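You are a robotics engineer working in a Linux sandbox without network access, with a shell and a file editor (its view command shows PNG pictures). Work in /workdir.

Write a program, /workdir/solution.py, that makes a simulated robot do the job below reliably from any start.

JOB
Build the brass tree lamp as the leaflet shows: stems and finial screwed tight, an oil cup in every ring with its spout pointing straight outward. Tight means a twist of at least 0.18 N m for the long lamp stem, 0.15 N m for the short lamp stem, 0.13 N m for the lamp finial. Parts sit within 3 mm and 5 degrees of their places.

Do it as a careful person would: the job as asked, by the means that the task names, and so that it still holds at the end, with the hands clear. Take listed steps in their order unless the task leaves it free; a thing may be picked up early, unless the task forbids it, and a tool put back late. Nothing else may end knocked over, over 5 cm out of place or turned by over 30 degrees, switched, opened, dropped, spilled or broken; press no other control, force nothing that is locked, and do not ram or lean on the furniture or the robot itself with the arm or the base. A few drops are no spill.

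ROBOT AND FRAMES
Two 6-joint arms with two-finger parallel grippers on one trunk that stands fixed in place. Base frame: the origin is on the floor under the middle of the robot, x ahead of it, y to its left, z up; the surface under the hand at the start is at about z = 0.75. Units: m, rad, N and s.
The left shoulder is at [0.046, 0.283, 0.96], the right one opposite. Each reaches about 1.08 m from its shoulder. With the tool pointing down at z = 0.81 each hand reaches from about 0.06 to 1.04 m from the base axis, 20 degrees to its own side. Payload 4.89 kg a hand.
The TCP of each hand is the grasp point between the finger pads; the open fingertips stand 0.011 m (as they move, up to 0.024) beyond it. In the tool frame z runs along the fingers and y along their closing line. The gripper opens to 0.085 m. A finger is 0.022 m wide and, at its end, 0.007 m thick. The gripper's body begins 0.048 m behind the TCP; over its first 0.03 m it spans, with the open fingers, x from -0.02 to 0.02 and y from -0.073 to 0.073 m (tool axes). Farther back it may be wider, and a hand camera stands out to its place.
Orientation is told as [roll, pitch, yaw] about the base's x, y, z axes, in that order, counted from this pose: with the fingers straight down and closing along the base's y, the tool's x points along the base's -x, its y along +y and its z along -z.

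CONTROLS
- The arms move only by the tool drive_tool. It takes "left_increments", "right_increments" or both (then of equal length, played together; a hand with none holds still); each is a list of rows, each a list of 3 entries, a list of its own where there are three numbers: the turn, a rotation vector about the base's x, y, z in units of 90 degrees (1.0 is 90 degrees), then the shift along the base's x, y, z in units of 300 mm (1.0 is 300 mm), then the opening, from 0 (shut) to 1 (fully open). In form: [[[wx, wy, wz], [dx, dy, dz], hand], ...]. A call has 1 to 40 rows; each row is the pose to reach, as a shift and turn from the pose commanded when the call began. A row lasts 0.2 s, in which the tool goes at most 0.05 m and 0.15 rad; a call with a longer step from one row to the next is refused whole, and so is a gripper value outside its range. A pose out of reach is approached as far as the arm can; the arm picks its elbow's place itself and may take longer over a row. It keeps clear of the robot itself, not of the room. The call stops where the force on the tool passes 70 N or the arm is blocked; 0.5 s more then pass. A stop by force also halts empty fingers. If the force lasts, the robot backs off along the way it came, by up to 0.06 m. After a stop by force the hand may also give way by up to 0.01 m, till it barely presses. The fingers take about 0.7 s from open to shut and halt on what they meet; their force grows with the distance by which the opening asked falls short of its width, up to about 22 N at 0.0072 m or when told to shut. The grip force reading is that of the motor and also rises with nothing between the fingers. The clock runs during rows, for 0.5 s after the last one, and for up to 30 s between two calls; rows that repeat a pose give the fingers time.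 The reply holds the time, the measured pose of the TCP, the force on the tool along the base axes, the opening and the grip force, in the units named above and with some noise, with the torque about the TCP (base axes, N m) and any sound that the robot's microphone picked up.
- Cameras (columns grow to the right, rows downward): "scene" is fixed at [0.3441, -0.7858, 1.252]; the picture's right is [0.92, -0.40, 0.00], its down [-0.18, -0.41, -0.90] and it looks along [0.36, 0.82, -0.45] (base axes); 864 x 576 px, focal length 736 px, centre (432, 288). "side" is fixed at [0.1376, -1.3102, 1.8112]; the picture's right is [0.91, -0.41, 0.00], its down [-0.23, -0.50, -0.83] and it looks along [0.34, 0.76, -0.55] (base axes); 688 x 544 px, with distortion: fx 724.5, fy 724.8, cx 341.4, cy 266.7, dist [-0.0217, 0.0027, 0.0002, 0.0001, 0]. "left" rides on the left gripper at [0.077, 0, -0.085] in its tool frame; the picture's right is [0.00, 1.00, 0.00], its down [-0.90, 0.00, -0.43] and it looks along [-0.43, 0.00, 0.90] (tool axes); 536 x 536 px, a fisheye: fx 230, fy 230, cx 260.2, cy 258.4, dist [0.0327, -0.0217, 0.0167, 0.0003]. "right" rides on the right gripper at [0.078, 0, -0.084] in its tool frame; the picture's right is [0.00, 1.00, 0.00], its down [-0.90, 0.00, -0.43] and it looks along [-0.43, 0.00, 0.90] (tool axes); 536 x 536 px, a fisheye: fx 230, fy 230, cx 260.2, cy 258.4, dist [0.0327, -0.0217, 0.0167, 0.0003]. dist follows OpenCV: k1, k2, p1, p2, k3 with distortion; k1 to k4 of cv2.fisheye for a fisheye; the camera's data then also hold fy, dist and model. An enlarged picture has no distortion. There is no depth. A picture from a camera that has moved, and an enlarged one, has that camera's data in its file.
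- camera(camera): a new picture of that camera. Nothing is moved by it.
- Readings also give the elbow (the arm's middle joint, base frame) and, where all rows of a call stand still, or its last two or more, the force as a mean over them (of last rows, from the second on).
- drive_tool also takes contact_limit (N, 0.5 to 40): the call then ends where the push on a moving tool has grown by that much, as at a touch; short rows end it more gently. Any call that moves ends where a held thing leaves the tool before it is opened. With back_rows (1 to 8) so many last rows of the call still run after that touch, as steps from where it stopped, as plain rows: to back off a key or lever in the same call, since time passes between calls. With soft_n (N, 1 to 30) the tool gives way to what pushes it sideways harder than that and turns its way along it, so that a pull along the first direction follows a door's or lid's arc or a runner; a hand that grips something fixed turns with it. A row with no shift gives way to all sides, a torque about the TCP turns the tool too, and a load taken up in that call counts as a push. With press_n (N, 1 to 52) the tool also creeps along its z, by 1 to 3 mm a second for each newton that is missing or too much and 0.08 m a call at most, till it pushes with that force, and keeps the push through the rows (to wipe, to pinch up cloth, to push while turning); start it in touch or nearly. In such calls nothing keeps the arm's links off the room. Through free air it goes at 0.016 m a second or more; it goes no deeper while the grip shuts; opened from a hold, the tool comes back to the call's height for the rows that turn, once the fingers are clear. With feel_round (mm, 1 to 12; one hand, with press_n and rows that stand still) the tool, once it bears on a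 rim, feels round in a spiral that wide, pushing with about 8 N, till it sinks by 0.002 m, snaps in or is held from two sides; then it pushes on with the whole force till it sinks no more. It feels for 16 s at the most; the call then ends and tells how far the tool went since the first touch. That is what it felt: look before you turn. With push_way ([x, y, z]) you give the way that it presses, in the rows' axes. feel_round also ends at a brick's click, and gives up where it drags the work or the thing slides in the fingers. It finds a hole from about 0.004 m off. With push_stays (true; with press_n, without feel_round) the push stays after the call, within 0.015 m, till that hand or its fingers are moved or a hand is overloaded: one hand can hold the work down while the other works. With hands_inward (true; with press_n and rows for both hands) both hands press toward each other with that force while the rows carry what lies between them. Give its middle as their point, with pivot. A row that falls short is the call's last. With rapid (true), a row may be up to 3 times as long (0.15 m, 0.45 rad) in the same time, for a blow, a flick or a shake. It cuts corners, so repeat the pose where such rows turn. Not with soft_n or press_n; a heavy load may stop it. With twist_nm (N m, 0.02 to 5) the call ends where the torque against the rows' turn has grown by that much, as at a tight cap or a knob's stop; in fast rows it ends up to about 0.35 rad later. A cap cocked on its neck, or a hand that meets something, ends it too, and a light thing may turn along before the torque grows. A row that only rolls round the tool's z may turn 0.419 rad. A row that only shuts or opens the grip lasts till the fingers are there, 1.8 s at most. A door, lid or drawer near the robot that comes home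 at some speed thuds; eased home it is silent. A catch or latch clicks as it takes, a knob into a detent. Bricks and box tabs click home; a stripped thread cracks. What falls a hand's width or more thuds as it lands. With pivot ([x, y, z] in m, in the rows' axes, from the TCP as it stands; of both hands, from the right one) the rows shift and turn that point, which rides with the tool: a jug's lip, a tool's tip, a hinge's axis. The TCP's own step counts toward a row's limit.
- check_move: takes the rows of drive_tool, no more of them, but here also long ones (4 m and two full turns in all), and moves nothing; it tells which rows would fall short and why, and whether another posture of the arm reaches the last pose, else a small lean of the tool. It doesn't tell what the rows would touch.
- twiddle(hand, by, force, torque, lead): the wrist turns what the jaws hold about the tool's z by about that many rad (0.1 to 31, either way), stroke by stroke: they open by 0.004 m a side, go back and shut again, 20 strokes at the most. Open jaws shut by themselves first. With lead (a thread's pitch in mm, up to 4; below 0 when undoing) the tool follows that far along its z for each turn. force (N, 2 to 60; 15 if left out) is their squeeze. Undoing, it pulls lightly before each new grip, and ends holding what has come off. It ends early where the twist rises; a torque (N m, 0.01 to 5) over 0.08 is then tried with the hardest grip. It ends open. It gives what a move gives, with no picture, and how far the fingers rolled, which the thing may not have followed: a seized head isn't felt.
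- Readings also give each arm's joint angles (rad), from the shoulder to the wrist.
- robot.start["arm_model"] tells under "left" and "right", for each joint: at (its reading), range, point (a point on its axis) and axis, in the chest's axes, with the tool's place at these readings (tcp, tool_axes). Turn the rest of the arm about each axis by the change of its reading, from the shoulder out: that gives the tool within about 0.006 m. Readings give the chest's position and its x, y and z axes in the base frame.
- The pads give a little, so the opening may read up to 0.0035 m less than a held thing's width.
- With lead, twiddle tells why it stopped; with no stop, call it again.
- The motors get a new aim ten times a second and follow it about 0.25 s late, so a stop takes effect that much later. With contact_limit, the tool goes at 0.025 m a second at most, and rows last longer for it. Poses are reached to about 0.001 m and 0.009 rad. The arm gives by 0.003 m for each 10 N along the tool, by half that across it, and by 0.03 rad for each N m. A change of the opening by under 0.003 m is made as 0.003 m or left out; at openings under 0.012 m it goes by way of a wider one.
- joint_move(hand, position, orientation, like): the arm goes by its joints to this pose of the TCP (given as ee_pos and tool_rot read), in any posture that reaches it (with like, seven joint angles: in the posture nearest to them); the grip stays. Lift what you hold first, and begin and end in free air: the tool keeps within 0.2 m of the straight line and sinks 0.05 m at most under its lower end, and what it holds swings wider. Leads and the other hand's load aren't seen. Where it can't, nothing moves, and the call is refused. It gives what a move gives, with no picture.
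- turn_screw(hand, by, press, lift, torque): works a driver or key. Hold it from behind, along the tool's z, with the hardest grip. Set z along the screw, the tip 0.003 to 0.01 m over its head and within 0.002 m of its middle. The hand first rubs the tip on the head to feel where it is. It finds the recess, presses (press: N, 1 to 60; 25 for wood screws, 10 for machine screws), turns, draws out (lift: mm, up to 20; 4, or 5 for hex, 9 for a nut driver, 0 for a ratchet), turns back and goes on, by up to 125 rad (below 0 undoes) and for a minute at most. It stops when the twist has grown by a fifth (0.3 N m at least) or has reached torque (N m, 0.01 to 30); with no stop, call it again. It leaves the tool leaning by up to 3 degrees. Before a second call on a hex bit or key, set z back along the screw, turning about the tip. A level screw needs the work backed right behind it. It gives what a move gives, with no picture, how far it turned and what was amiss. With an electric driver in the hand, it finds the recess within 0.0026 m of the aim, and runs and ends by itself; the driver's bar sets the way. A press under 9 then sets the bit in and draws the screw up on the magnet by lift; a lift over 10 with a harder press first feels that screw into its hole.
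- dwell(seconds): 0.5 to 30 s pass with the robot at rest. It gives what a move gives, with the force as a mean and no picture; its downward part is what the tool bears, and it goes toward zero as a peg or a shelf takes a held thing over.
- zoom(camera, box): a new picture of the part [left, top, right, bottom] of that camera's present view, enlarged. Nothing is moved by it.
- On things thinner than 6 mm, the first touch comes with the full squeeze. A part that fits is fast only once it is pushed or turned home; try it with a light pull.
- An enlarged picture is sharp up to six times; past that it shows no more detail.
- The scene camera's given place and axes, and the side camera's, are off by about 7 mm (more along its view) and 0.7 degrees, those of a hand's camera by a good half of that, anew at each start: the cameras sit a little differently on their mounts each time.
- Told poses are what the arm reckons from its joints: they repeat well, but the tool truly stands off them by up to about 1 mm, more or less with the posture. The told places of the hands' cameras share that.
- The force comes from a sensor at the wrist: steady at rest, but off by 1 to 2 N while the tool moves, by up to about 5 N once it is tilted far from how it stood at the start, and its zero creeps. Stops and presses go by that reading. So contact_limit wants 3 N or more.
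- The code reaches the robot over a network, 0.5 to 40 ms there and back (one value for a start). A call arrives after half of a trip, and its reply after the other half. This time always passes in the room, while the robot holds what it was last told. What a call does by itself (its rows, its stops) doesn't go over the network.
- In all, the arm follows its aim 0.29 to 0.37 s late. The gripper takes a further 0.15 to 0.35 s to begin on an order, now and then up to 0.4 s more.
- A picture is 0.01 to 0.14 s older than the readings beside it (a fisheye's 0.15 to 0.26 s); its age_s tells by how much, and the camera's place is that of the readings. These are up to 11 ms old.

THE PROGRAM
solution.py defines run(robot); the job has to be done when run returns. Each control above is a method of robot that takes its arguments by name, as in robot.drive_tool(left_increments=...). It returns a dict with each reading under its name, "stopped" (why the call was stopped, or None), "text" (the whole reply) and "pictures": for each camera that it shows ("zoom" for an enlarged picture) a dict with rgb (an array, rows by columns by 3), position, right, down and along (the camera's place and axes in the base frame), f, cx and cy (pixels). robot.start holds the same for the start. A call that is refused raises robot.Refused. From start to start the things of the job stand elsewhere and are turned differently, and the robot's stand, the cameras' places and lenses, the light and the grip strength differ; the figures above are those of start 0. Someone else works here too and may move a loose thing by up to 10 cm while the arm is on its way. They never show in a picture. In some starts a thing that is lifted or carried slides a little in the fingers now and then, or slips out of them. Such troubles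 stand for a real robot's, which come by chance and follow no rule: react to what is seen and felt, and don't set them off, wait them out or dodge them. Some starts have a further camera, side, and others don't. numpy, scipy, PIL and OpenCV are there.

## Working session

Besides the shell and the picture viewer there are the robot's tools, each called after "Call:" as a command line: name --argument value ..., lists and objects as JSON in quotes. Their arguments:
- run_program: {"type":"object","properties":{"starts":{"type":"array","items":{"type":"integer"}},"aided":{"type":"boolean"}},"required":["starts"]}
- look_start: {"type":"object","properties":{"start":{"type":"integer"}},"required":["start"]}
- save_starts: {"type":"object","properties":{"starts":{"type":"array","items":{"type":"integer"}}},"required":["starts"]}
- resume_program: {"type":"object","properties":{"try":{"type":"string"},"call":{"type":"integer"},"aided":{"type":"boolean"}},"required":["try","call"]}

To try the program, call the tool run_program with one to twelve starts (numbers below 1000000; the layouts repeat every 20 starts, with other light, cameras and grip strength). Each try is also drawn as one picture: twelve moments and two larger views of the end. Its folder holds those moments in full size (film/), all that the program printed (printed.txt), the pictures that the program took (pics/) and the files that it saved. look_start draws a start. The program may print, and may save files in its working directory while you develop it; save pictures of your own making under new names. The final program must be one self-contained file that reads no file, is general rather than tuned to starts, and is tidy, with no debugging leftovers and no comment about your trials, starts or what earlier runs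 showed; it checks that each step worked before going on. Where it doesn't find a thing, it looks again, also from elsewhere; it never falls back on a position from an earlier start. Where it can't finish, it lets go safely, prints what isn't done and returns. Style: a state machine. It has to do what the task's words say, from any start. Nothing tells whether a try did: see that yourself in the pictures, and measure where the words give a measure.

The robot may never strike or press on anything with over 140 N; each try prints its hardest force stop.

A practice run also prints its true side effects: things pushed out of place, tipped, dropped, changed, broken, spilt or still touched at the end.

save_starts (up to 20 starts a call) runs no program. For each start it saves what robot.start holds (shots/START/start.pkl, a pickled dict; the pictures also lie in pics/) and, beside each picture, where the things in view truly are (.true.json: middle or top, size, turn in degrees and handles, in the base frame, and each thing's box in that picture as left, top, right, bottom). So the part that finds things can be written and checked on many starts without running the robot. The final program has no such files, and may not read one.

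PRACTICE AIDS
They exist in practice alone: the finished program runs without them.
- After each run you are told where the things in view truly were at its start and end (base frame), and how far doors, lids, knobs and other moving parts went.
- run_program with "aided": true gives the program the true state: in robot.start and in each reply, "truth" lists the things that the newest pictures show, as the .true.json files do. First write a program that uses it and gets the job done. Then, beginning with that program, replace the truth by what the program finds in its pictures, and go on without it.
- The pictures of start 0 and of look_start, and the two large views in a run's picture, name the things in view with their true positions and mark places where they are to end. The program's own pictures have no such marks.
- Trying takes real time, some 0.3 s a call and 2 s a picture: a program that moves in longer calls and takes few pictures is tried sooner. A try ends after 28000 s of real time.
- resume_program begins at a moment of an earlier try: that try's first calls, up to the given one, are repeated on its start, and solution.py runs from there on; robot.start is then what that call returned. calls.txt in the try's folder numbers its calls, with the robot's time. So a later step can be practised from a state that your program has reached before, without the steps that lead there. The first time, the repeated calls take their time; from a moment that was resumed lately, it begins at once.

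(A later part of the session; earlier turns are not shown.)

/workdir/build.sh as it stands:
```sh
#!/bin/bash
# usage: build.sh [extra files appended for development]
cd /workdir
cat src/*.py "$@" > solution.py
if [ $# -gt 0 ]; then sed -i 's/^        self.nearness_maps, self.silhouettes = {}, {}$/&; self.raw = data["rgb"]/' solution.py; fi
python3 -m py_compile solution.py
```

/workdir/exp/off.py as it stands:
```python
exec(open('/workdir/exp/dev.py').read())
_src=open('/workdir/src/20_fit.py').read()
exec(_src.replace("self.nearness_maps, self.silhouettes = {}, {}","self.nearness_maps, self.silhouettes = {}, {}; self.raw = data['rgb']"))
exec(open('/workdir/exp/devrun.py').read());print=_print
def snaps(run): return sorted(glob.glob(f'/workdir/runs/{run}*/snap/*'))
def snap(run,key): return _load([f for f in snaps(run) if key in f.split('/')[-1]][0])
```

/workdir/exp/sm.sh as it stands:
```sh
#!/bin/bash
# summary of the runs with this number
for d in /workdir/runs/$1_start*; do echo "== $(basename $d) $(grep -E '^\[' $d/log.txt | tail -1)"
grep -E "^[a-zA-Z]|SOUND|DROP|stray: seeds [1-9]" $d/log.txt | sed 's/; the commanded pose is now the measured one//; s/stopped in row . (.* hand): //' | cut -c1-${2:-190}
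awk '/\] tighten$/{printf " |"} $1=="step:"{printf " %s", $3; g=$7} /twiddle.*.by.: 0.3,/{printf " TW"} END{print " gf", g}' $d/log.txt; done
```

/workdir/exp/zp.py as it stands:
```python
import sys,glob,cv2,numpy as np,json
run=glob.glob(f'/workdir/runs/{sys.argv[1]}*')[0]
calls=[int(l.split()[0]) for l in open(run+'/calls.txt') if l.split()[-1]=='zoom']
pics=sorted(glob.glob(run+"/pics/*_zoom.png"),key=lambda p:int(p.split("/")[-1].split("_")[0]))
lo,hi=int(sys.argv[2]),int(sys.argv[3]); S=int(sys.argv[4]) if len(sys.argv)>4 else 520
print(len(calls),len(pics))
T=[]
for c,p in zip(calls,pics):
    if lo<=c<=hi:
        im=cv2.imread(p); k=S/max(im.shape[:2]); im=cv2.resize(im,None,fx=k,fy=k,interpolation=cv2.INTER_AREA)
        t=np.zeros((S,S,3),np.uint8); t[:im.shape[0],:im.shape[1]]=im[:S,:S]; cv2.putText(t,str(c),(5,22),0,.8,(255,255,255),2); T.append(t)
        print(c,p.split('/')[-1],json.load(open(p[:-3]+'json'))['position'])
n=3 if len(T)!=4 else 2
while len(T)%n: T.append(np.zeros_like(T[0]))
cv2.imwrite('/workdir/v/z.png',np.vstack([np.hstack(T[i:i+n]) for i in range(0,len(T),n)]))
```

Call:
run_program --starts '[8002,8027,8049,8072,8093,8114,8135,8156,8178,8199]'

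```text
start 8002: the program ran to its end; ended at 1667 s after 476 calls; force stops 0; side effects: none; picture: runs/041_start8002/film.png
truly, at the start (base frame, m): lamp foot middle [0.72, 0.1, 0.81], turned -90.0 degrees; oil cup middle [0.625, -0.059, 0.772], turned -90.0 degrees; oil cup middle [0.625, -0.134, 0.772], turned -90.0 degrees; oil cup middle [0.625, -0.209, 0.772], turned -90.0 degrees; large lamp tier middle [0.7, 0.405, 0.767], turned 0.0 degrees; oil cup middle [0.699, -0.059, 0.772], turned -90.0 degrees; oil cup middle [0.699, -0.134, 0.772], turned -90.0 degrees; medium lamp tier middle [0.86, 0.265, 0.767], turned -70.0 degrees; oil cup middle [0.625, -0.284, 0.772], turned -90.0 degrees; oil cup middle [0.699, -0.209, 0.772], turned -90.0 degrees; oil cup middle [0.699, -0.284, 0.772], turned -90.0 degrees; oil cup middle [0.773, -0.059, 0.772], turned -90.0 degrees; small lamp tier middle [0.891, 0.448, 0.767], turned -75.0 degrees; oil cup middle [0.773, -0.134, 0.772], turned -90.0 degrees; oil cup middle [0.773, -0.209, 0.772], turned -90.0 degrees; oil cup middle [0.773, -0.284, 0.772], turned -90.0 degrees
truly, at the end (base frame, m): lamp foot middle [0.72, 0.101, 0.81], turned -90.0 degrees; oil cup middle [0.675, 0.181, 0.85], turned 120.0 degrees; oil cup middle [0.766, 0.021, 0.85], turned -60.0 degrees; oil cup middle [0.673, 0.053, 0.936], turned -135.0 degrees; large lamp tier middle [0.721, 0.101, 0.842], turned -30.0 degrees; oil cup middle [0.813, 0.101, 0.85], turned 0.0 degrees; oil cup middle [0.628, 0.101, 0.85], turned 180.0 degrees; medium lamp tier middle [0.721, 0.101, 0.928], turned -89.0 degrees; oil cup middle [0.696, 0.145, 1.004], turned 120.0 degrees; oil cup middle [0.769, 0.15, 0.936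], turned 45.0 degrees; oil cup middle [0.77, 0.053, 0.936], turned -45.0 degrees; oil cup middle [0.767, 0.18, 0.85], turned 59.0 degrees; small lamp tier middle [0.733, 0.101, 0.996], turned -90.0 degrees; oil cup middle [0.675, 0.022, 0.85], turned -121.0 degrees; oil cup middle [0.672, 0.148, 0.936], turned 135.0 degrees; oil cup middle [0.771, 0.102, 1.004], turned 0.0 degrees
grasp: the fingers did not close on the oil cup
approach: the oil cup is not where it was
The lamp is built.

start 8027: the program ran to its end; ended at 1955 s after 574 calls; force stops 0; side effects: none; picture: runs/041_start8027/film.png
truly, at the start (base frame, m): lamp foot middle [0.67, 0.0, 0.81], turned -90.0 degrees; oil cup middle [0.575, -0.159, 0.772], turned -90.0 degrees; oil cup middle [0.575, -0.234, 0.772], turned -90.0 degrees; oil cup middle [0.575, -0.309, 0.772], turned -90.0 degrees; large lamp tier middle [0.65, 0.305, 0.767], turned 0.0 degrees; oil cup middle [0.649, -0.159, 0.772], turned -90.0 degrees; oil cup middle [0.649, -0.234, 0.772], turned -90.0 degrees; medium lamp tier middle [0.81, 0.165, 0.767], turned -70.0 degrees; oil cup middle [0.575, -0.384, 0.772], turned -90.0 degrees; oil cup middle [0.649, -0.309, 0.772], turned -90.0 degrees; oil cup middle [0.649, -0.384, 0.772], turned -90.0 degrees; oil cup middle [0.723, -0.159, 0.772], turned -90.0 degrees; small lamp tier middle [0.841, 0.348, 0.767], turned -75.0 degrees; oil cup middle [0.723, -0.234, 0.772], turned -90.0 degrees; oil cup middle [0.723, -0.309, 0.772], turned -90.0 degrees; oil cup middle [0.723, -0.384, 0.772], turned -90.0 degrees
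truly, at the end (base frame, m): lamp foot middle [0.67, 0.0, 0.81], turned -90.0 degrees; oil cup middle [0.657, 0.092, 0.85], turned 98.0 degrees; oil cup middle [0.682, -0.09, 0.85], turned -83.0 degrees; oil cup middle [0.608, -0.028, 0.936], turned -157.0 degrees; large lamp tier middle [0.669, 0.0, 0.842], turned 67.0 degrees; oil cup middle [0.754, -0.035, 0.85], turned -23.0 degrees; oil cup middle [0.584, 0.036, 0.85], turned 157.0 degrees; medium lamp tier middle [0.67, -0.001, 0.928], turned -112.0 degrees; oil cup middle [0.663, 0.05, 1.004], turned 98.0 degrees; oil cup middle [0.733, 0.027, 0.936], turned 23.0 degrees; oil cup middle [0.697, -0.063, 0.936], turned -67.0 degrees; oil cup middle [0.742, 0.056, 0.85], turned 37.0 degrees; small lamp tier middle [0.681, -0.004, 0.996], turned -112.0 degrees; oil cup middle [0.596, -0.055, 0.85], turned -142.0 degrees; oil cup middle [0.643, 0.063, 0.936], turned 113.0 degrees; oil cup middle [0.716, -0.018, 1.004], turned -22.0 degrees
lift: the right hand was stopped: stopped in row 5 (right hand): the held thing left the tool; the commanded pose is now the measured one
carry: no clear way was found for the right hand
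lower: the right hand was stopped: the arm fell short
carry: the right hand was stopped: the arm fell short
grasp: the fingers did not close on the oil cup
approach: the oil cup is not where it was
lift: the left hand was stopped: stopped in row 9 (left hand): the held thing left the tool; the commanded pose is now the measured one
The lamp is built.

start 8049: the program ran to its end; ended at 1702 s after 484 calls; force stops 0; side effects: none; picture: runs/041_start8049/film.png
truly, at the start (base frame, m): lamp foot middle [0.69, 0.169, 0.81], turned -90.0 degrees; oil cup middle [0.625, -0.009, 0.772], turned -90.0 degrees; oil cup middle [0.625, -0.084, 0.772], turned -90.0 degrees; oil cup middle [0.625, -0.159, 0.772], turned -90.0 degrees; large lamp tier middle [0.7, 0.455, 0.767], turned 0.0 degrees; oil cup middle [0.699, -0.009, 0.772], turned -90.0 degrees; oil cup middle [0.699, -0.084, 0.772], turned -90.0 degrees; medium lamp tier middle [0.86, 0.315, 0.767], turned -70.0 degrees; oil cup middle [0.625, -0.234, 0.772], turned -90.0 degrees; oil cup middle [0.699, -0.159, 0.772], turned -90.0 degrees; oil cup middle [0.699, -0.234, 0.772], turned -90.0 degrees; oil cup middle [0.773, -0.009, 0.772], turned -90.0 degrees; small lamp tier middle [0.891, 0.498, 0.767], turned -75.0 degrees; oil cup middle [0.773, -0.084, 0.772], turned -90.0 degrees; oil cup middle [0.773, -0.159, 0.772], turned -90.0 degrees; oil cup middle [0.773, -0.234, 0.772], turned -90.0 degrees
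truly, at the end (base frame, m): lamp foot middle [0.689, 0.17, 0.81], turned -90.0 degrees; oil cup middle [0.735, 0.249, 0.85], turned 60.0 degrees; oil cup middle [0.642, 0.09, 0.85], turned -121.0 degrees; oil cup middle [0.64, 0.217, 0.936], turned 136.0 degrees; large lamp tier middle [0.689, 0.169, 0.842], turned -30.0 degrees; oil cup middle [0.782, 0.169, 0.85], turned 0.0 degrees; oil cup middle [0.598, 0.17, 0.85], turned 179.0 degrees; medium lamp tier middle [0.69, 0.17, 0.928], turned -89.0 degrees; oil cup middle [0.74, 0.171, 1.004], turned 1.0 degrees; oil cup middle [0.738, 0.22, 0.936], turned 46.0 degrees; oil cup middle [0.739, 0.123, 0.936], turned -44.0 degrees; oil cup middle [0.643, 0.25, 0.85], turned 120.0 degrees; small lamp tier middle [0.701, 0.17, 0.996], turned -90.0 degrees; oil cup middle [0.735, 0.089, 0.85], turned -60.0 degrees; oil cup middle [0.642, 0.121, 0.936], turned -134.0 degrees; oil cup middle [0.664, 0.213, 1.004], turned 120.0 degrees
The lamp is built.

start 8072: the program ran to its end; ended at 1594 s after 467 calls; force stops 0; side effects: none; picture: runs/041_start8072/film.png
truly, at the start (base frame, m): lamp foot middle [0.67, 0.05, 0.81], turned -90.0 degrees; oil cup middle [0.575, -0.109, 0.772], turned -90.0 degrees; oil cup middle [0.575, -0.184, 0.772], turned -90.0 degrees; oil cup middle [0.575, -0.259, 0.772], turned -90.0 degrees; large lamp tier middle [0.65, 0.355, 0.767], turned 0.0 degrees; oil cup middle [0.649, -0.109, 0.772], turned -90.0 degrees; oil cup middle [0.649, -0.184, 0.772], turned -90.0 degrees; medium lamp tier middle [0.81, 0.215, 0.767], turned -70.0 degrees; oil cup middle [0.575, -0.334, 0.772], turned -90.0 degrees; oil cup middle [0.649, -0.259, 0.772], turned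 -90.0 degrees; oil cup middle [0.649, -0.334, 0.772], turned -90.0 degrees; oil cup middle [0.723, -0.109, 0.772], turned -90.0 degrees; small lamp tier middle [0.841, 0.398, 0.767], turned -75.0 degrees; oil cup middle [0.723, -0.184, 0.772], turned -90.0 degrees; oil cup middle [0.723, -0.259, 0.772], turned -90.0 degrees; oil cup middle [0.723, -0.334, 0.772], turned -90.0 degrees
truly, at the end (base frame, m): lamp foot middle [0.67, 0.05, 0.81], turned -90.0 degrees; oil cup middle [0.624, 0.13, 0.85], turned 120.0 degrees; oil cup middle [0.715, -0.03, 0.85], turned -61.0 degrees; oil cup middle [0.622, 0.001, 0.936], turned -136.0 degrees; large lamp tier middle [0.67, 0.05, 0.842], turned -30.0 degrees; oil cup middle [0.762, 0.049, 0.85], turned -1.0 degrees; oil cup middle [0.577, 0.05, 0.85], turned 180.0 degrees; medium lamp tier middle [0.671, 0.05, 0.928], turned -91.0 degrees; oil cup middle [0.645, 0.093, 1.004], turned 121.0 degrees; oil cup middle [0.719, 0.097, 0.936], turned 45.0 degrees; oil cup middle [0.718, 0.001, 0.936], turned -45.0 degrees; oil cup middle [0.717, 0.13, 0.85], turned 59.0 degrees; small lamp tier middle [0.682, 0.05, 0.996], turned -90.0 degrees; oil cup middle [0.624, -0.03, 0.85], turned -121.0 degrees; oil cup middle [0.623, 0.098, 0.936], turned 134.0 degrees; oil cup middle [0.721, 0.05, 1.004], turned 1.0 degrees
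The lamp is built.

start 8093: the program ran to its end; ended at 1857 s after 526 calls; force stops 0; side effects: none; picture: runs/041_start8093/film.png
truly, at the start (base frame, m): lamp foot middle [0.72, 0.035, 0.81], turned -165.0 degrees; oil cup middle [0.575, -0.109, 0.772], turned -90.0 degrees; oil cup middle [0.575, -0.184, 0.772], turned -90.0 degrees; oil cup middle [0.575, -0.259, 0.772], turned -90.0 degrees; large lamp tier middle [0.65, 0.355, 0.767], turned 0.0 degrees; oil cup middle [0.649, -0.109, 0.772], turned -90.0 degrees; oil cup middle [0.649, -0.184, 0.772], turned -90.0 degrees; medium lamp tier middle [0.81, 0.215, 0.767], turned -70.0 degrees; oil cup middle [0.575, -0.334, 0.772], turned -90.0 degrees; oil cup middle [0.649, -0.259, 0.772], turned -90.0 degrees; oil cup middle [0.649, -0.334, 0.772], turned -90.0 degrees; oil cup middle [0.723, -0.109, 0.772], turned -90.0 degrees; small lamp tier middle [0.841, 0.398, 0.767], turned -75.0 degrees; oil cup middle [0.723, -0.184, 0.772], turned -90.0 degrees; oil cup middle [0.723, -0.259, 0.772], turned -90.0 degrees; oil cup middle [0.723, -0.334, 0.772], turned -90.0 degrees
truly, at the end (base frame, m): lamp foot middle [0.72, 0.035, 0.81], turned -165.0 degrees; oil cup middle [0.676, 0.115, 0.85], turned 119.0 degrees; oil cup middle [0.766, -0.045, 0.85], turned -61.0 degrees; oil cup middle [0.672, -0.014, 0.936], turned -135.0 degrees; large lamp tier middle [0.721, 0.035, 0.842], turned -31.0 degrees; oil cup middle [0.812, 0.033, 0.85], turned 0.0 degrees; oil cup middle [0.674, -0.044, 0.85], turned -121.0 degrees; medium lamp tier middle [0.721, 0.035, 0.928], turned -91.0 degrees; oil cup middle [0.695, -0.009, 1.004], turned -121.0 degrees; oil cup middle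 [0.674, 0.083, 0.936], turned 134.0 degrees; oil cup middle [0.771, 0.034, 1.004], turned 0.0 degrees; oil cup middle [0.768, 0.114, 0.85], turned 59.0 degrees; small lamp tier middle [0.733, 0.035, 0.996], turned -90.0 degrees; oil cup middle [0.628, 0.036, 0.85], turned 179.0 degrees; oil cup middle [0.77, 0.082, 0.936], turned 44.0 degrees; oil cup middle [0.769, -0.014, 0.936], turned -46.0 degrees
grasp: the fingers did not close on the oil cup
approach: the oil cup is not where it was
The lamp is built.

start 8114: the program ran to its end; ended at 1717 s after 494 calls; force stops 0; side effects: none; picture: runs/041_start8114/film.png
truly, at the start (base frame, m): lamp foot middle [0.67, 0.0, 0.81], turned -90.0 degrees; oil cup middle [0.575, -0.159, 0.772], turned -90.0 degrees; oil cup middle [0.575, -0.234, 0.772], turned -90.0 degrees; oil cup middle [0.575, -0.309, 0.772], turned -90.0 degrees; large lamp tier middle [0.65, 0.305, 0.767], turned 0.0 degrees; oil cup middle [0.649, -0.159, 0.772], turned -90.0 degrees; oil cup middle [0.649, -0.234, 0.772], turned -90.0 degrees; medium lamp tier middle [0.81, 0.165, 0.767], turned -70.0 degrees; oil cup middle [0.575, -0.384, 0.772], turned -90.0 degrees; oil cup middle [0.649, -0.309, 0.772], turned -90.0 degrees; oil cup middle [0.649, -0.384, 0.772], turned -90.0 degrees; oil cup middle [0.723, -0.159, 0.772], turned -90.0 degrees; small lamp tier middle [0.841, 0.348, 0.767], turned -75.0 degrees; oil cup middle [0.723, -0.234, 0.772], turned -90.0 degrees; oil cup middle [0.723, -0.309, 0.772], turned -90.0 degrees; oil cup middle [0.723, -0.384, 0.772], turned -90.0 degrees
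truly, at the end (base frame, m): lamp foot middle [0.67, 0.0, 0.81], turned -90.0 degrees; oil cup middle [0.625, 0.08, 0.85], turned 120.0 degrees; oil cup middle [0.717, -0.08, 0.85], turned -60.0 degrees; oil cup middle [0.622, -0.049, 0.936], turned -135.0 degrees; large lamp tier middle [0.671, 0.0, 0.842], turned -30.0 degrees; oil cup middle [0.763, 0.001, 0.85], turned 0.0 degrees; oil cup middle [0.578, 0.0, 0.85], turned 180.0 degrees; medium lamp tier middle [0.671, 0.0, 0.928], turned -90.0 degrees; oil cup middle [0.645, 0.044, 1.004], turned 121.0 degrees; oil cup middle [0.718, 0.049, 0.936], turned 45.0 degrees; oil cup middle [0.719, -0.048, 0.936], turned -44.0 degrees; oil cup middle [0.717, 0.08, 0.85], turned 60.0 degrees; small lamp tier middle [0.683, 0.0, 0.996], turned -90.0 degrees; oil cup middle [0.626, -0.08, 0.85], turned -120.0 degrees; oil cup middle [0.623, 0.048, 0.936], turned 135.0 degrees; oil cup middle [0.721, 0.0, 1.004], turned 0.0 degrees
The lamp is built.

start 8135: the program ran to its end; ended at 1647 s after 469 calls; force stops 0; side effects: none; picture: runs/041_start8135/film.png
truly, at the start (base frame, m): lamp foot middle [0.67, 0.05, 0.81], turned -90.0 degrees; oil cup middle [0.575, -0.109, 0.772], turned -90.0 degrees; oil cup middle [0.575, -0.184, 0.772], turned -90.0 degrees; oil cup middle [0.575, -0.259, 0.772], turned -90.0 degrees; large lamp tier middle [0.65, 0.355, 0.767], turned 0.0 degrees; oil cup middle [0.649, -0.109, 0.772], turned -90.0 degrees; oil cup middle [0.649, -0.184, 0.772], turned -90.0 degrees; medium lamp tier middle [0.81, 0.215, 0.767], turned -70.0 degrees; oil cup middle [0.575, -0.334, 0.772], turned -90.0 degrees; oil cup middle [0.649, -0.259, 0.772], turned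 -90.0 degrees; oil cup middle [0.649, -0.334, 0.772], turned -90.0 degrees; oil cup middle [0.723, -0.109, 0.772], turned -90.0 degrees; small lamp tier middle [0.841, 0.398, 0.767], turned -75.0 degrees; oil cup middle [0.723, -0.184, 0.772], turned -90.0 degrees; oil cup middle [0.723, -0.259, 0.772], turned -90.0 degrees; oil cup middle [0.723, -0.334, 0.772], turned -90.0 degrees
truly, at the end (base frame, m): lamp foot middle [0.67, 0.05, 0.81], turned -90.0 degrees; oil cup middle [0.625, 0.131, 0.85], turned 120.0 degrees; oil cup middle [0.716, -0.03, 0.85], turned -60.0 degrees; oil cup middle [0.621, 0.004, 0.936], turned -136.0 degrees; large lamp tier middle [0.67, 0.05, 0.842], turned -31.0 degrees; oil cup middle [0.762, 0.048, 0.85], turned 0.0 degrees; oil cup middle [0.578, 0.051, 0.85], turned 179.0 degrees; medium lamp tier middle [0.67, 0.051, 0.928], turned -91.0 degrees; oil cup middle [0.644, 0.095, 1.004], turned 119.0 degrees; oil cup middle [0.719, 0.098, 0.936], turned 44.0 degrees; oil cup middle [0.717, 0.002, 0.936], turned -46.0 degrees; oil cup middle [0.718, 0.129, 0.85], turned 59.0 degrees; small lamp tier middle [0.681, 0.05, 0.996], turned -91.0 degrees; oil cup middle [0.624, -0.03, 0.85], turned -121.0 degrees; oil cup middle [0.623, 0.099, 0.936], turned 134.0 degrees; oil cup middle [0.72, 0.05, 1.004], turned -1.0 degrees
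The lamp is built.

start 8156: the program ran to its end; ended at 1878 s after 529 calls; force stops 0; side effects: none; picture: runs/041_start8156/film.png
truly, at the start (base frame, m): lamp foot middle [0.62, 0.1, 0.81], turned -90.0 degrees; oil cup middle [0.525, -0.059, 0.772], turned -90.0 degrees; oil cup middle [0.525, -0.134, 0.772], turned -90.0 degrees; oil cup middle [0.525, -0.209, 0.772], turned -90.0 degrees; large lamp tier middle [0.6, 0.405, 0.767], turned 0.0 degrees; oil cup middle [0.599, -0.059, 0.772], turned -90.0 degrees; oil cup middle [0.599, -0.134, 0.772], turned -90.0 degrees; medium lamp tier middle [0.76, 0.265, 0.767], turned -70.0 degrees; oil cup middle [0.525, -0.284, 0.772], turned -90.0 degrees; oil cup middle [0.599, -0.209, 0.772], turned -90.0 degrees; oil cup middle [0.599, -0.284, 0.772], turned -90.0 degrees; oil cup middle [0.673, -0.059, 0.772], turned -90.0 degrees; small lamp tier middle [0.791, 0.448, 0.767], turned -75.0 degrees; oil cup middle [0.673, -0.134, 0.772], turned -90.0 degrees; oil cup middle [0.673, -0.209, 0.772], turned -90.0 degrees; oil cup middle [0.673, -0.284, 0.772], turned -90.0 degrees
truly, at the end (base frame, m): lamp foot middle [0.62, 0.1, 0.81], turned -90.0 degrees; oil cup middle [0.575, 0.18, 0.85], turned 120.0 degrees; oil cup middle [0.667, 0.02, 0.85], turned -60.0 degrees; oil cup middle [0.571, 0.053, 0.936], turned -137.0 degrees; large lamp tier middle [0.621, 0.1, 0.842], turned -30.0 degrees; oil cup middle [0.713, 0.099, 0.85], turned 0.0 degrees; oil cup middle [0.529, 0.1, 0.85], turned 180.0 degrees; medium lamp tier middle [0.621, 0.1, 0.928], turned -92.0 degrees; oil cup middle [0.594, 0.143, 1.004], turned 120.0 degrees; oil cup middle [0.671, 0.146, 0.936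], turned 43.0 degrees; oil cup middle [0.668, 0.05, 0.936], turned -47.0 degrees; oil cup middle [0.667, 0.18, 0.85], turned 60.0 degrees; small lamp tier middle [0.632, 0.099, 0.996], turned -90.0 degrees; oil cup middle [0.575, 0.02, 0.85], turned -120.0 degrees; oil cup middle [0.575, 0.15, 0.936], turned 133.0 degrees; oil cup middle [0.671, 0.099, 1.004], turned 0.0 degrees
approach: the oil cup is not where it was
The lamp is built.

start 8178: the program ran to its end; ended at 1613 s after 452 calls; force stops 0; side effects: none; picture: runs/041_start8178/film.png
truly, at the start (base frame, m): lamp foot middle [0.71, -0.019, 0.81], turned -80.0 degrees; oil cup middle [0.625, -0.159, 0.772], turned -90.0 degrees; oil cup middle [0.625, -0.234, 0.772], turned -90.0 degrees; oil cup middle [0.625, -0.309, 0.772], turned -90.0 degrees; large lamp tier middle [0.7, 0.306, 0.767], turned -1.0 degrees; oil cup middle [0.699, -0.159, 0.772], turned -90.0 degrees; oil cup middle [0.699, -0.234, 0.772], turned -90.0 degrees; medium lamp tier middle [0.86, 0.165, 0.767], turned -70.0 degrees; oil cup middle [0.625, -0.384, 0.772], turned -90.0 degrees; oil cup middle [0.699, -0.309, 0.772], turned -90.0 degrees; oil cup middle [0.699, -0.384, 0.772], turned -90.0 degrees; oil cup middle [0.773, -0.159, 0.772], turned -90.0 degrees; small lamp tier middle [0.891, 0.348, 0.767], turned -75.0 degrees; oil cup middle [0.773, -0.234, 0.772], turned -90.0 degrees; oil cup middle [0.773, -0.309, 0.772], turned -90.0 degrees; oil cup middle [0.773, -0.384, 0.772], turned -90.0 degrees
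truly, at the end (base frame, m): lamp foot middle [0.71, -0.019, 0.81], turned -80.0 degrees; oil cup middle [0.666, 0.062, 0.85], turned 119.0 degrees; oil cup middle [0.756, -0.098, 0.85], turned -60.0 degrees; oil cup middle [0.661, -0.066, 0.936], turned -136.0 degrees; large lamp tier middle [0.711, -0.018, 0.842], turned -30.0 degrees; oil cup middle [0.803, -0.018, 0.85], turned -1.0 degrees; oil cup middle [0.618, -0.017, 0.85], turned 180.0 degrees; medium lamp tier middle [0.71, -0.019, 0.928], turned -91.0 degrees; oil cup middle [0.686, 0.025, 1.004], turned 119.0 degrees; oil cup middle [0.759, 0.029, 0.936], turned 44.0 degrees; oil cup middle [0.758, -0.068, 0.936], turned -46.0 degrees; oil cup middle [0.757, 0.062, 0.85], turned 59.0 degrees; small lamp tier middle [0.722, -0.019, 0.996], turned -91.0 degrees; oil cup middle [0.664, -0.098, 0.85], turned -120.0 degrees; oil cup middle [0.662, 0.03, 0.936], turned 134.0 degrees; oil cup middle [0.761, -0.02, 1.004], turned 0.0 degrees
The lamp is built.

start 8199: the program ran to its end; ended at 1633 s after 468 calls; force stops 0; side effects: none; picture: runs/041_start8199/film.png
truly, at the start (base frame, m): lamp foot middle [0.62, 0.1, 0.81], turned -90.0 degrees; oil cup middle [0.525, -0.059, 0.772], turned -90.0 degrees; oil cup middle [0.525, -0.134, 0.772], turned -90.0 degrees; oil cup middle [0.525, -0.209, 0.772], turned -90.0 degrees; large lamp tier middle [0.6, 0.405, 0.767], turned 0.0 degrees; oil cup middle [0.599, -0.059, 0.772], turned -90.0 degrees; oil cup middle [0.599, -0.134, 0.772], turned -90.0 degrees; medium lamp tier middle [0.76, 0.265, 0.767], turned -70.0 degrees; oil cup middle [0.525, -0.284, 0.772], turned -90.0 degrees; oil cup middle [0.599, -0.209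, 0.772], turned -90.0 degrees; oil cup middle [0.599, -0.284, 0.772], turned -90.0 degrees; oil cup middle [0.673, -0.059, 0.772], turned -90.0 degrees; small lamp tier middle [0.791, 0.448, 0.767], turned -75.0 degrees; oil cup middle [0.673, -0.134, 0.772], turned -90.0 degrees; oil cup middle [0.673, -0.209, 0.772], turned -90.0 degrees; oil cup middle [0.673, -0.284, 0.772], turned -90.0 degrees
truly, at the end (base frame, m): lamp foot middle [0.62, 0.1, 0.81], turned -90.0 degrees; oil cup middle [0.575, 0.179, 0.85], turned 121.0 degrees; oil cup middle [0.667, 0.02, 0.85], turned -60.0 degrees; oil cup middle [0.573, 0.05, 0.936], turned -135.0 degrees; large lamp tier middle [0.621, 0.1, 0.842], turned -30.0 degrees; oil cup middle [0.712, 0.1, 0.85], turned 0.0 degrees; oil cup middle [0.528, 0.1, 0.85], turned 180.0 degrees; medium lamp tier middle [0.621, 0.099, 0.928], turned -89.0 degrees; oil cup middle [0.595, 0.143, 1.004], turned 120.0 degrees; oil cup middle [0.668, 0.148, 0.936], turned 45.0 degrees; oil cup middle [0.67, 0.051, 0.936], turned -44.0 degrees; oil cup middle [0.667, 0.18, 0.85], turned 60.0 degrees; small lamp tier middle [0.632, 0.1, 0.996], turned -90.0 degrees; oil cup middle [0.575, 0.019, 0.85], turned -120.0 degrees; oil cup middle [0.572, 0.146, 0.936], turned 135.0 degrees; oil cup middle [0.671, 0.099, 1.004], turned 0.0 degrees
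The lamp is built.
```

```bash
cd /workdir; awk '{print $2}' /tmp/mc2.txt | sort | uniq -c; grep -v " ok " /tmp/mc2.txt | cut -c1-220 | head -20; grep -nE "twiddle|dwell" runs/041_start8027/calls.txt | awk '{printf "%s:%s:%s ", $1, $2, $4}'; echo; ls runs/041_start8027/film
```

```text
      2 DEAD
    286 ok
2079 DEAD 4010 drop k15 lamp finial [ 0.007 -0.123] tilt 92 at lamp finial []
2206 DEAD 6092 drop k15 lamp finial [ 0.083 -0.074] tilt 92 at lamp finial []
93:93:259.9:dwell 96:96:267.9:dwell 100:100:277.1:dwell 102:102:282.4:dwell 168:168:563.1:twiddle 173:173:596.1:twiddle 187:187:643.2:twiddle 340:340:1120.3:twiddle 345:345:1154.2:twiddle 360:360:1205.1:twiddle 431:431:1396.8:dwell 482:482:1594.8:twiddle 487:487:1663.6:twiddle 492:492:1689.9:twiddle 509:509:1742.7:twiddle 
00_0s.png
01_42s.png
02_91s.png
03_175s.png
04_258s.png
05_390s.png
06_596s.png
07_840s.png
08_1181s.png
09_1387s.png
10_1690s.png
11_1955s.png
```

View /workdir/runs/041_start8027/film.png

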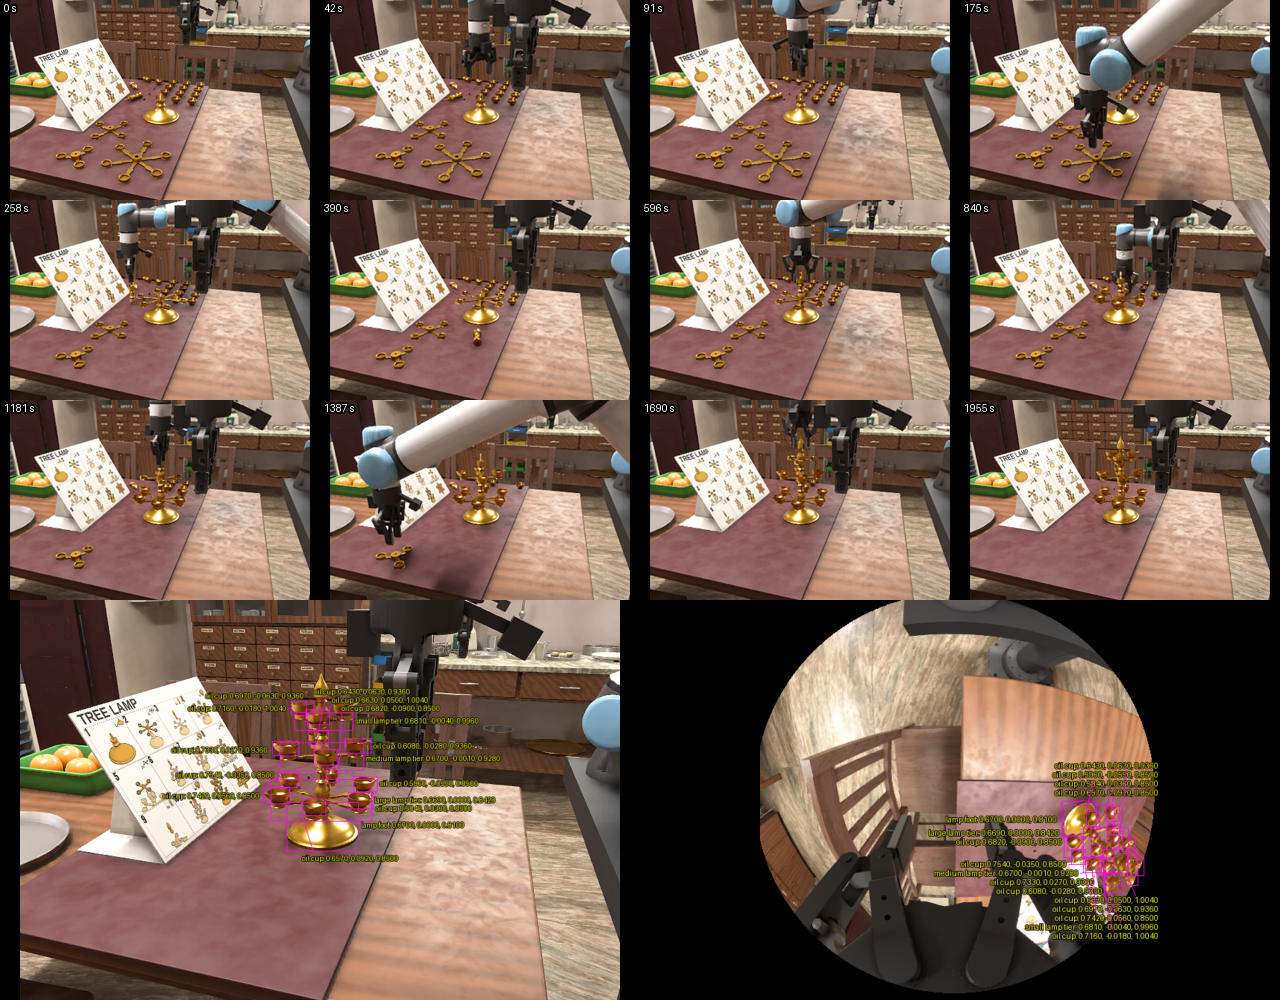

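```bash
cd /workdir && pkill -f "seq 2000" ; pkill -f exp/mc.py; ./build.sh exp/devrun.py; python exp/zp.py 041_start8027 72 165 400 | tail -30
```

```text
138 138
73 093_zoom.png [0.6023, 0.0358, 1.0016]
75 096_zoom.png [0.8286, -0.0937, 0.9559]
80 102_zoom.png [0.7221, -0.1635, 0.8802]
89 112_zoom.png [0.7631, -0.1138, 0.9757]
95 119_zoom.png [0.5796, 0.1211, 0.967]
98 123_zoom.png [0.6062, 0.1924, 0.994]
107 133_zoom.png [0.6225, 0.1663, 1.0834]
109 135_zoom.png [0.5308, 0.168, 0.9097]
111 137_zoom.png [0.4075, 0.0121, 0.9112]
113 140_zoom.png [0.5045, -0.1582, 0.9102]
115 142_zoom.png [0.5843, -0.0031, 1.0155]
118 146_zoom.png [0.6525, -0.2016, 0.9153]
120 148_zoom.png [0.7449, -0.2534, 0.9152]
122 150_zoom.png [0.8949, -0.2177, 0.9148]
124 152_zoom.png [0.7859, -0.081, 1.021]
126 155_zoom.png [0.5402, 0.059, 0.9149]
128 157_zoom.png [0.476, -0.2425, 0.9151]
130 159_zoom.png [0.7685, -0.1463, 0.9155]
132 161_zoom.png [0.5981, -0.1116, 1.0211]
135 165_zoom.png [0.4801, 0.1295, 1.0132]
137 167_zoom.png [0.8401, 0.1538, 1.0126]
140 170_zoom.png [0.4803, -0.1337, 1.0173]
142 173_zoom.png [0.8448, -0.154, 1.0182]
144 175_zoom.png [0.6736, -0.0018, 1.0496]
147 179_zoom.png [0.6533, 0.1984, 0.951]
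152 184_zoom.png [0.552, 0.2977, 0.8279]
160 193_zoom.png [0.5413, 0.1913, 0.9739]
165 199_zoom.png [0.5967, 0.0248, 1.0563]
```

Call:
run_program --starts '[8027]'

```text
start 8027: the program ran to its end; ended at 1680 s after 491 calls; force stops 0; side effects: none; picture: runs/042_start8027/film.png
truly, at the start (base frame, m): lamp foot middle [0.67, 0.0, 0.81], turned -90.0 degrees; oil cup middle [0.575, -0.159, 0.772], turned -90.0 degrees; oil cup middle [0.575, -0.234, 0.772], turned -90.0 degrees; oil cup middle [0.575, -0.309, 0.772], turned -90.0 degrees; large lamp tier middle [0.65, 0.305, 0.767], turned 0.0 degrees; oil cup middle [0.649, -0.159, 0.772], turned -90.0 degrees; oil cup middle [0.649, -0.234, 0.772], turned -90.0 degrees; medium lamp tier middle [0.81, 0.165, 0.767], turned -70.0 degrees; oil cup middle [0.575, -0.384, 0.772], turned -90.0 degrees; oil cup middle [0.649, -0.309, 0.772], turned -90.0 degrees; oil cup middle [0.649, -0.384, 0.772], turned -90.0 degrees; oil cup middle [0.723, -0.159, 0.772], turned -90.0 degrees; small lamp tier middle [0.841, 0.348, 0.767], turned -75.0 degrees; oil cup middle [0.723, -0.234, 0.772], turned -90.0 degrees; oil cup middle [0.723, -0.309, 0.772], turned -90.0 degrees; oil cup middle [0.723, -0.384, 0.772], turned -90.0 degrees
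truly, at the end (base frame, m): lamp foot middle [0.669, 0.0, 0.81], turned -90.0 degrees; oil cup middle [0.623, 0.08, 0.85], turned 120.0 degrees; oil cup middle [0.716, -0.08, 0.85], turned -59.0 degrees; oil cup middle [0.62, -0.048, 0.936], turned -135.0 degrees; large lamp tier middle [0.669, -0.001, 0.842], turned -30.0 degrees; oil cup middle [0.761, -0.001, 0.85], turned 0.0 degrees; oil cup middle [0.577, 0.0, 0.85], turned 180.0 degrees; medium lamp tier middle [0.669, -0.001, 0.928], turned -90.0 degrees; oil cup middle [0.644, 0.043, 1.004], turned 119.0 degrees; oil cup middle [0.621, 0.048, 0.936], turned 135.0 degrees; oil cup middle [0.717, -0.049, 0.936], turned -45.0 degrees; oil cup middle [0.716, 0.079, 0.85], turned 60.0 degrees; small lamp tier middle [0.681, -0.001, 0.996], turned -91.0 degrees; oil cup middle [0.623, -0.08, 0.85], turned -120.0 degrees; oil cup middle [0.716, 0.048, 0.936], turned 45.0 degrees; oil cup middle [0.72, -0.001, 1.004], turned -1.0 degrees
```

```bash
cd /workdir; exp/sm.sh 042; sed -n '/^\[7[0-9] /,/^\[12[0-9] /p' runs/042_start8027/log.txt | cut -c1-200 | head -70; sed -n 70,108p runs/041_start8027/calls.txt | tr '\n' ';'; python exp/zp.py 041_start8027 75 109 500 >/dev/null
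```

```text
== 042_start8027 [487 t=1646 cpu=210] finish
lift: the left hand was stopped: the held thing left the tool
The lamp is built.
 | TW | TW | TW gf 
[70 t=202 cpu=53] release
[72 t=206 cpu=53] check
    lamp: shift [0.16 0.03 0.29] yaws [-0.] agr [0.86 0.74]
[73 t=206 cpu=54] choose
[73 t=206 cpu=56] approach l long lamp stem [ 0.848 -0.134  0.773] -> [ 0.836 -0.094  0.759] tilt 90->0 lean 47 w 28
    close: shift [-0.26  0.02  0.  ] turn 0.6 agr 0.63 like 0.93
[75 t=214 cpu=56] grasp
      felt False off goal [-0.23  0.2   0.04]
[77 t=220 cpu=56] lift
    #78 l 9 rows {} -> stopped in row 6 (left hand): the held thing left the tool F[0.1 2.9 0.9] T[-0.14 -0.03  0.01] op 0.0
lift: the left hand was stopped: stopped in row 6 (left hand): the held thing left the tool; the commanded pose is now the measured one
[78 t=222 cpu=56] recover
      wait: Tz 0.020 op 0.0 yaw -2.299
[80 t=225 cpu=56] choose
[80 t=225 cpu=56] search
    close: shift [2.15 0.36 0.  ] turn 16.5 agr 0.63 like 0.66
    close: shift [-2.93 -6.61  0.  ] turn 3.7 agr 0.64 like 0.88
    close: shift [3.09 1.44 0.  ] turn -0.7 agr 0.76 like 0.81
    close: shift [ 0.18 -0.98  0.  ] turn -1.4 agr 0.40 like 0.86
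    close: shift [1.89 0.81 0.  ] turn 0.7 agr 0.44 like 0.78
    close: shift [-1.93  5.01  0.  ] turn -0.1 agr 0.65 like 0.91
    close: shift [ 1.25 -2.12  0.  ] turn -0.3 agr 0.66 like 0.78
    plan: [('long lamp stem', [0.853, -0.132, 0.773], 90)]
[92 t=260 cpu=61] choose
[92 t=260 cpu=63] approach l long lamp stem [ 0.853 -0.132  0.773] -> [ 0.836 -0.094  0.759] tilt 90->0 lean 40 w 28
    close: shift [-0.11 -0.25  0.  ] turn -0.4 agr 0.67 like 0.94
[95 t=276 cpu=63] grasp
      felt False off goal [-0.39  0.06  0.1 ]
[97 t=283 cpu=63] lift
[98 t=285 cpu=63] carry
[99 t=292 cpu=63] aim
    held: shift [-0.22  0.03  1.06] turn [ 0.2 -0.  -0.8] agr 0.51->0.79 like 0.93
[100 t=292 cpu=64] lower
    #104 l 8 rows {'contact_limit': 4.0} -> stopped in row 8 (left hand): touch F[0.  2.7 2.1] T[ 0.01 -0.07  0.05] op 28.1
      felt True off goal [-0.26  0.06  1.82]
[104 t=300 cpu=64] release
[106 t=304 cpu=64] choose
[106 t=304 cpu=65] approach r long lamp stem [ 0.836 -0.094  0.808] -> long lamp stem tilt 0->0 lean 0 w 28
    close: shift [-0.3   1.24  0.  ] turn 0.6 agr 0.92 like 0.94
[109 t=316 cpu=65] grasp
      felt False off goal [0.06 0.32 0.09]
[111 t=323 cpu=65] lift
[112 t=326 cpu=65] carry
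[113 t=329 cpu=65] aim
    held: shift [-0.07 -0.01  0.06] turn [ 0.4 -0.3  0.1] agr 0.70->0.82 like 0.93
    lamp: shift [-0.04 -0.13  0.1 ] yaws [0.] agr [0.84 0.77]
[114 t=329 cpu=66] lower
    #118 r 17 rows {'contact_limit': 4.0} -> stopped in row 11 (right hand): touch F[-0.6  0.  -2.7] T[ 0.02 -0.01  0.02] op 27.2
      felt True off goal [-0.24 -0.27  7.33]
[118 t=337 cpu=66] screw
    #119 twiddle {'hand': 'right', 'by': 23.032741228718344, 'force': 10, 'lead': 1.5, 'torque': 0.08} -> None | fingers rolled: 18.5 strokes: 7
    #124 twiddle {'hand': 'right', 'by': 4.5327412287183435, 'force': 10, 'lead': 1.5, 'torque': 0.08} -> None | fingers rolled: 4.538 strokes: 3
[128 t=444 cpu=66] seat
70 201.3 s drive_tool;71 203.2 s drive_tool;72 205.7 s drive_tool;73 205.7 s zoom;74 213.3 s drive_tool;75 213.3 s zoom;76 217.8 s drive_tool;77 219.8 s drive_tool;78 222.3 s drive_tool;79 227.2 s drive_tool;80 227.2 s zoom;81 229.9 s drive_tool;82 231.2 s drive_tool;83 232.4 s drive_tool;84 234.7 s drive_tool;85 236.5 s drive_tool;86 239.0 s drive_tool;87 245.3 s drive_tool;88 250.8 s drive_tool;89 250.8 s zoom;90 255.2 s drive_tool;91 257.1 s drive_tool;92 258.4 s drive_tool;93 259.9 s dwell;94 266.1 s drive_tool;95 266.1 s zoom;96 267.9 s dwell;97 273.1 s drive_tool;98 273.1 s zoom;99 275.6 s drive_tool;100 277.1 s dwell;101 280.9 s drive_tool;102 282.4 s dwell;103 284.3 s drive_tool;104 286.6 s drive_tool;105 292.1 s drive_tool;106 296.2 s drive_tool;107 296.3 s zoom;108 301.2 s drive_tool;
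```

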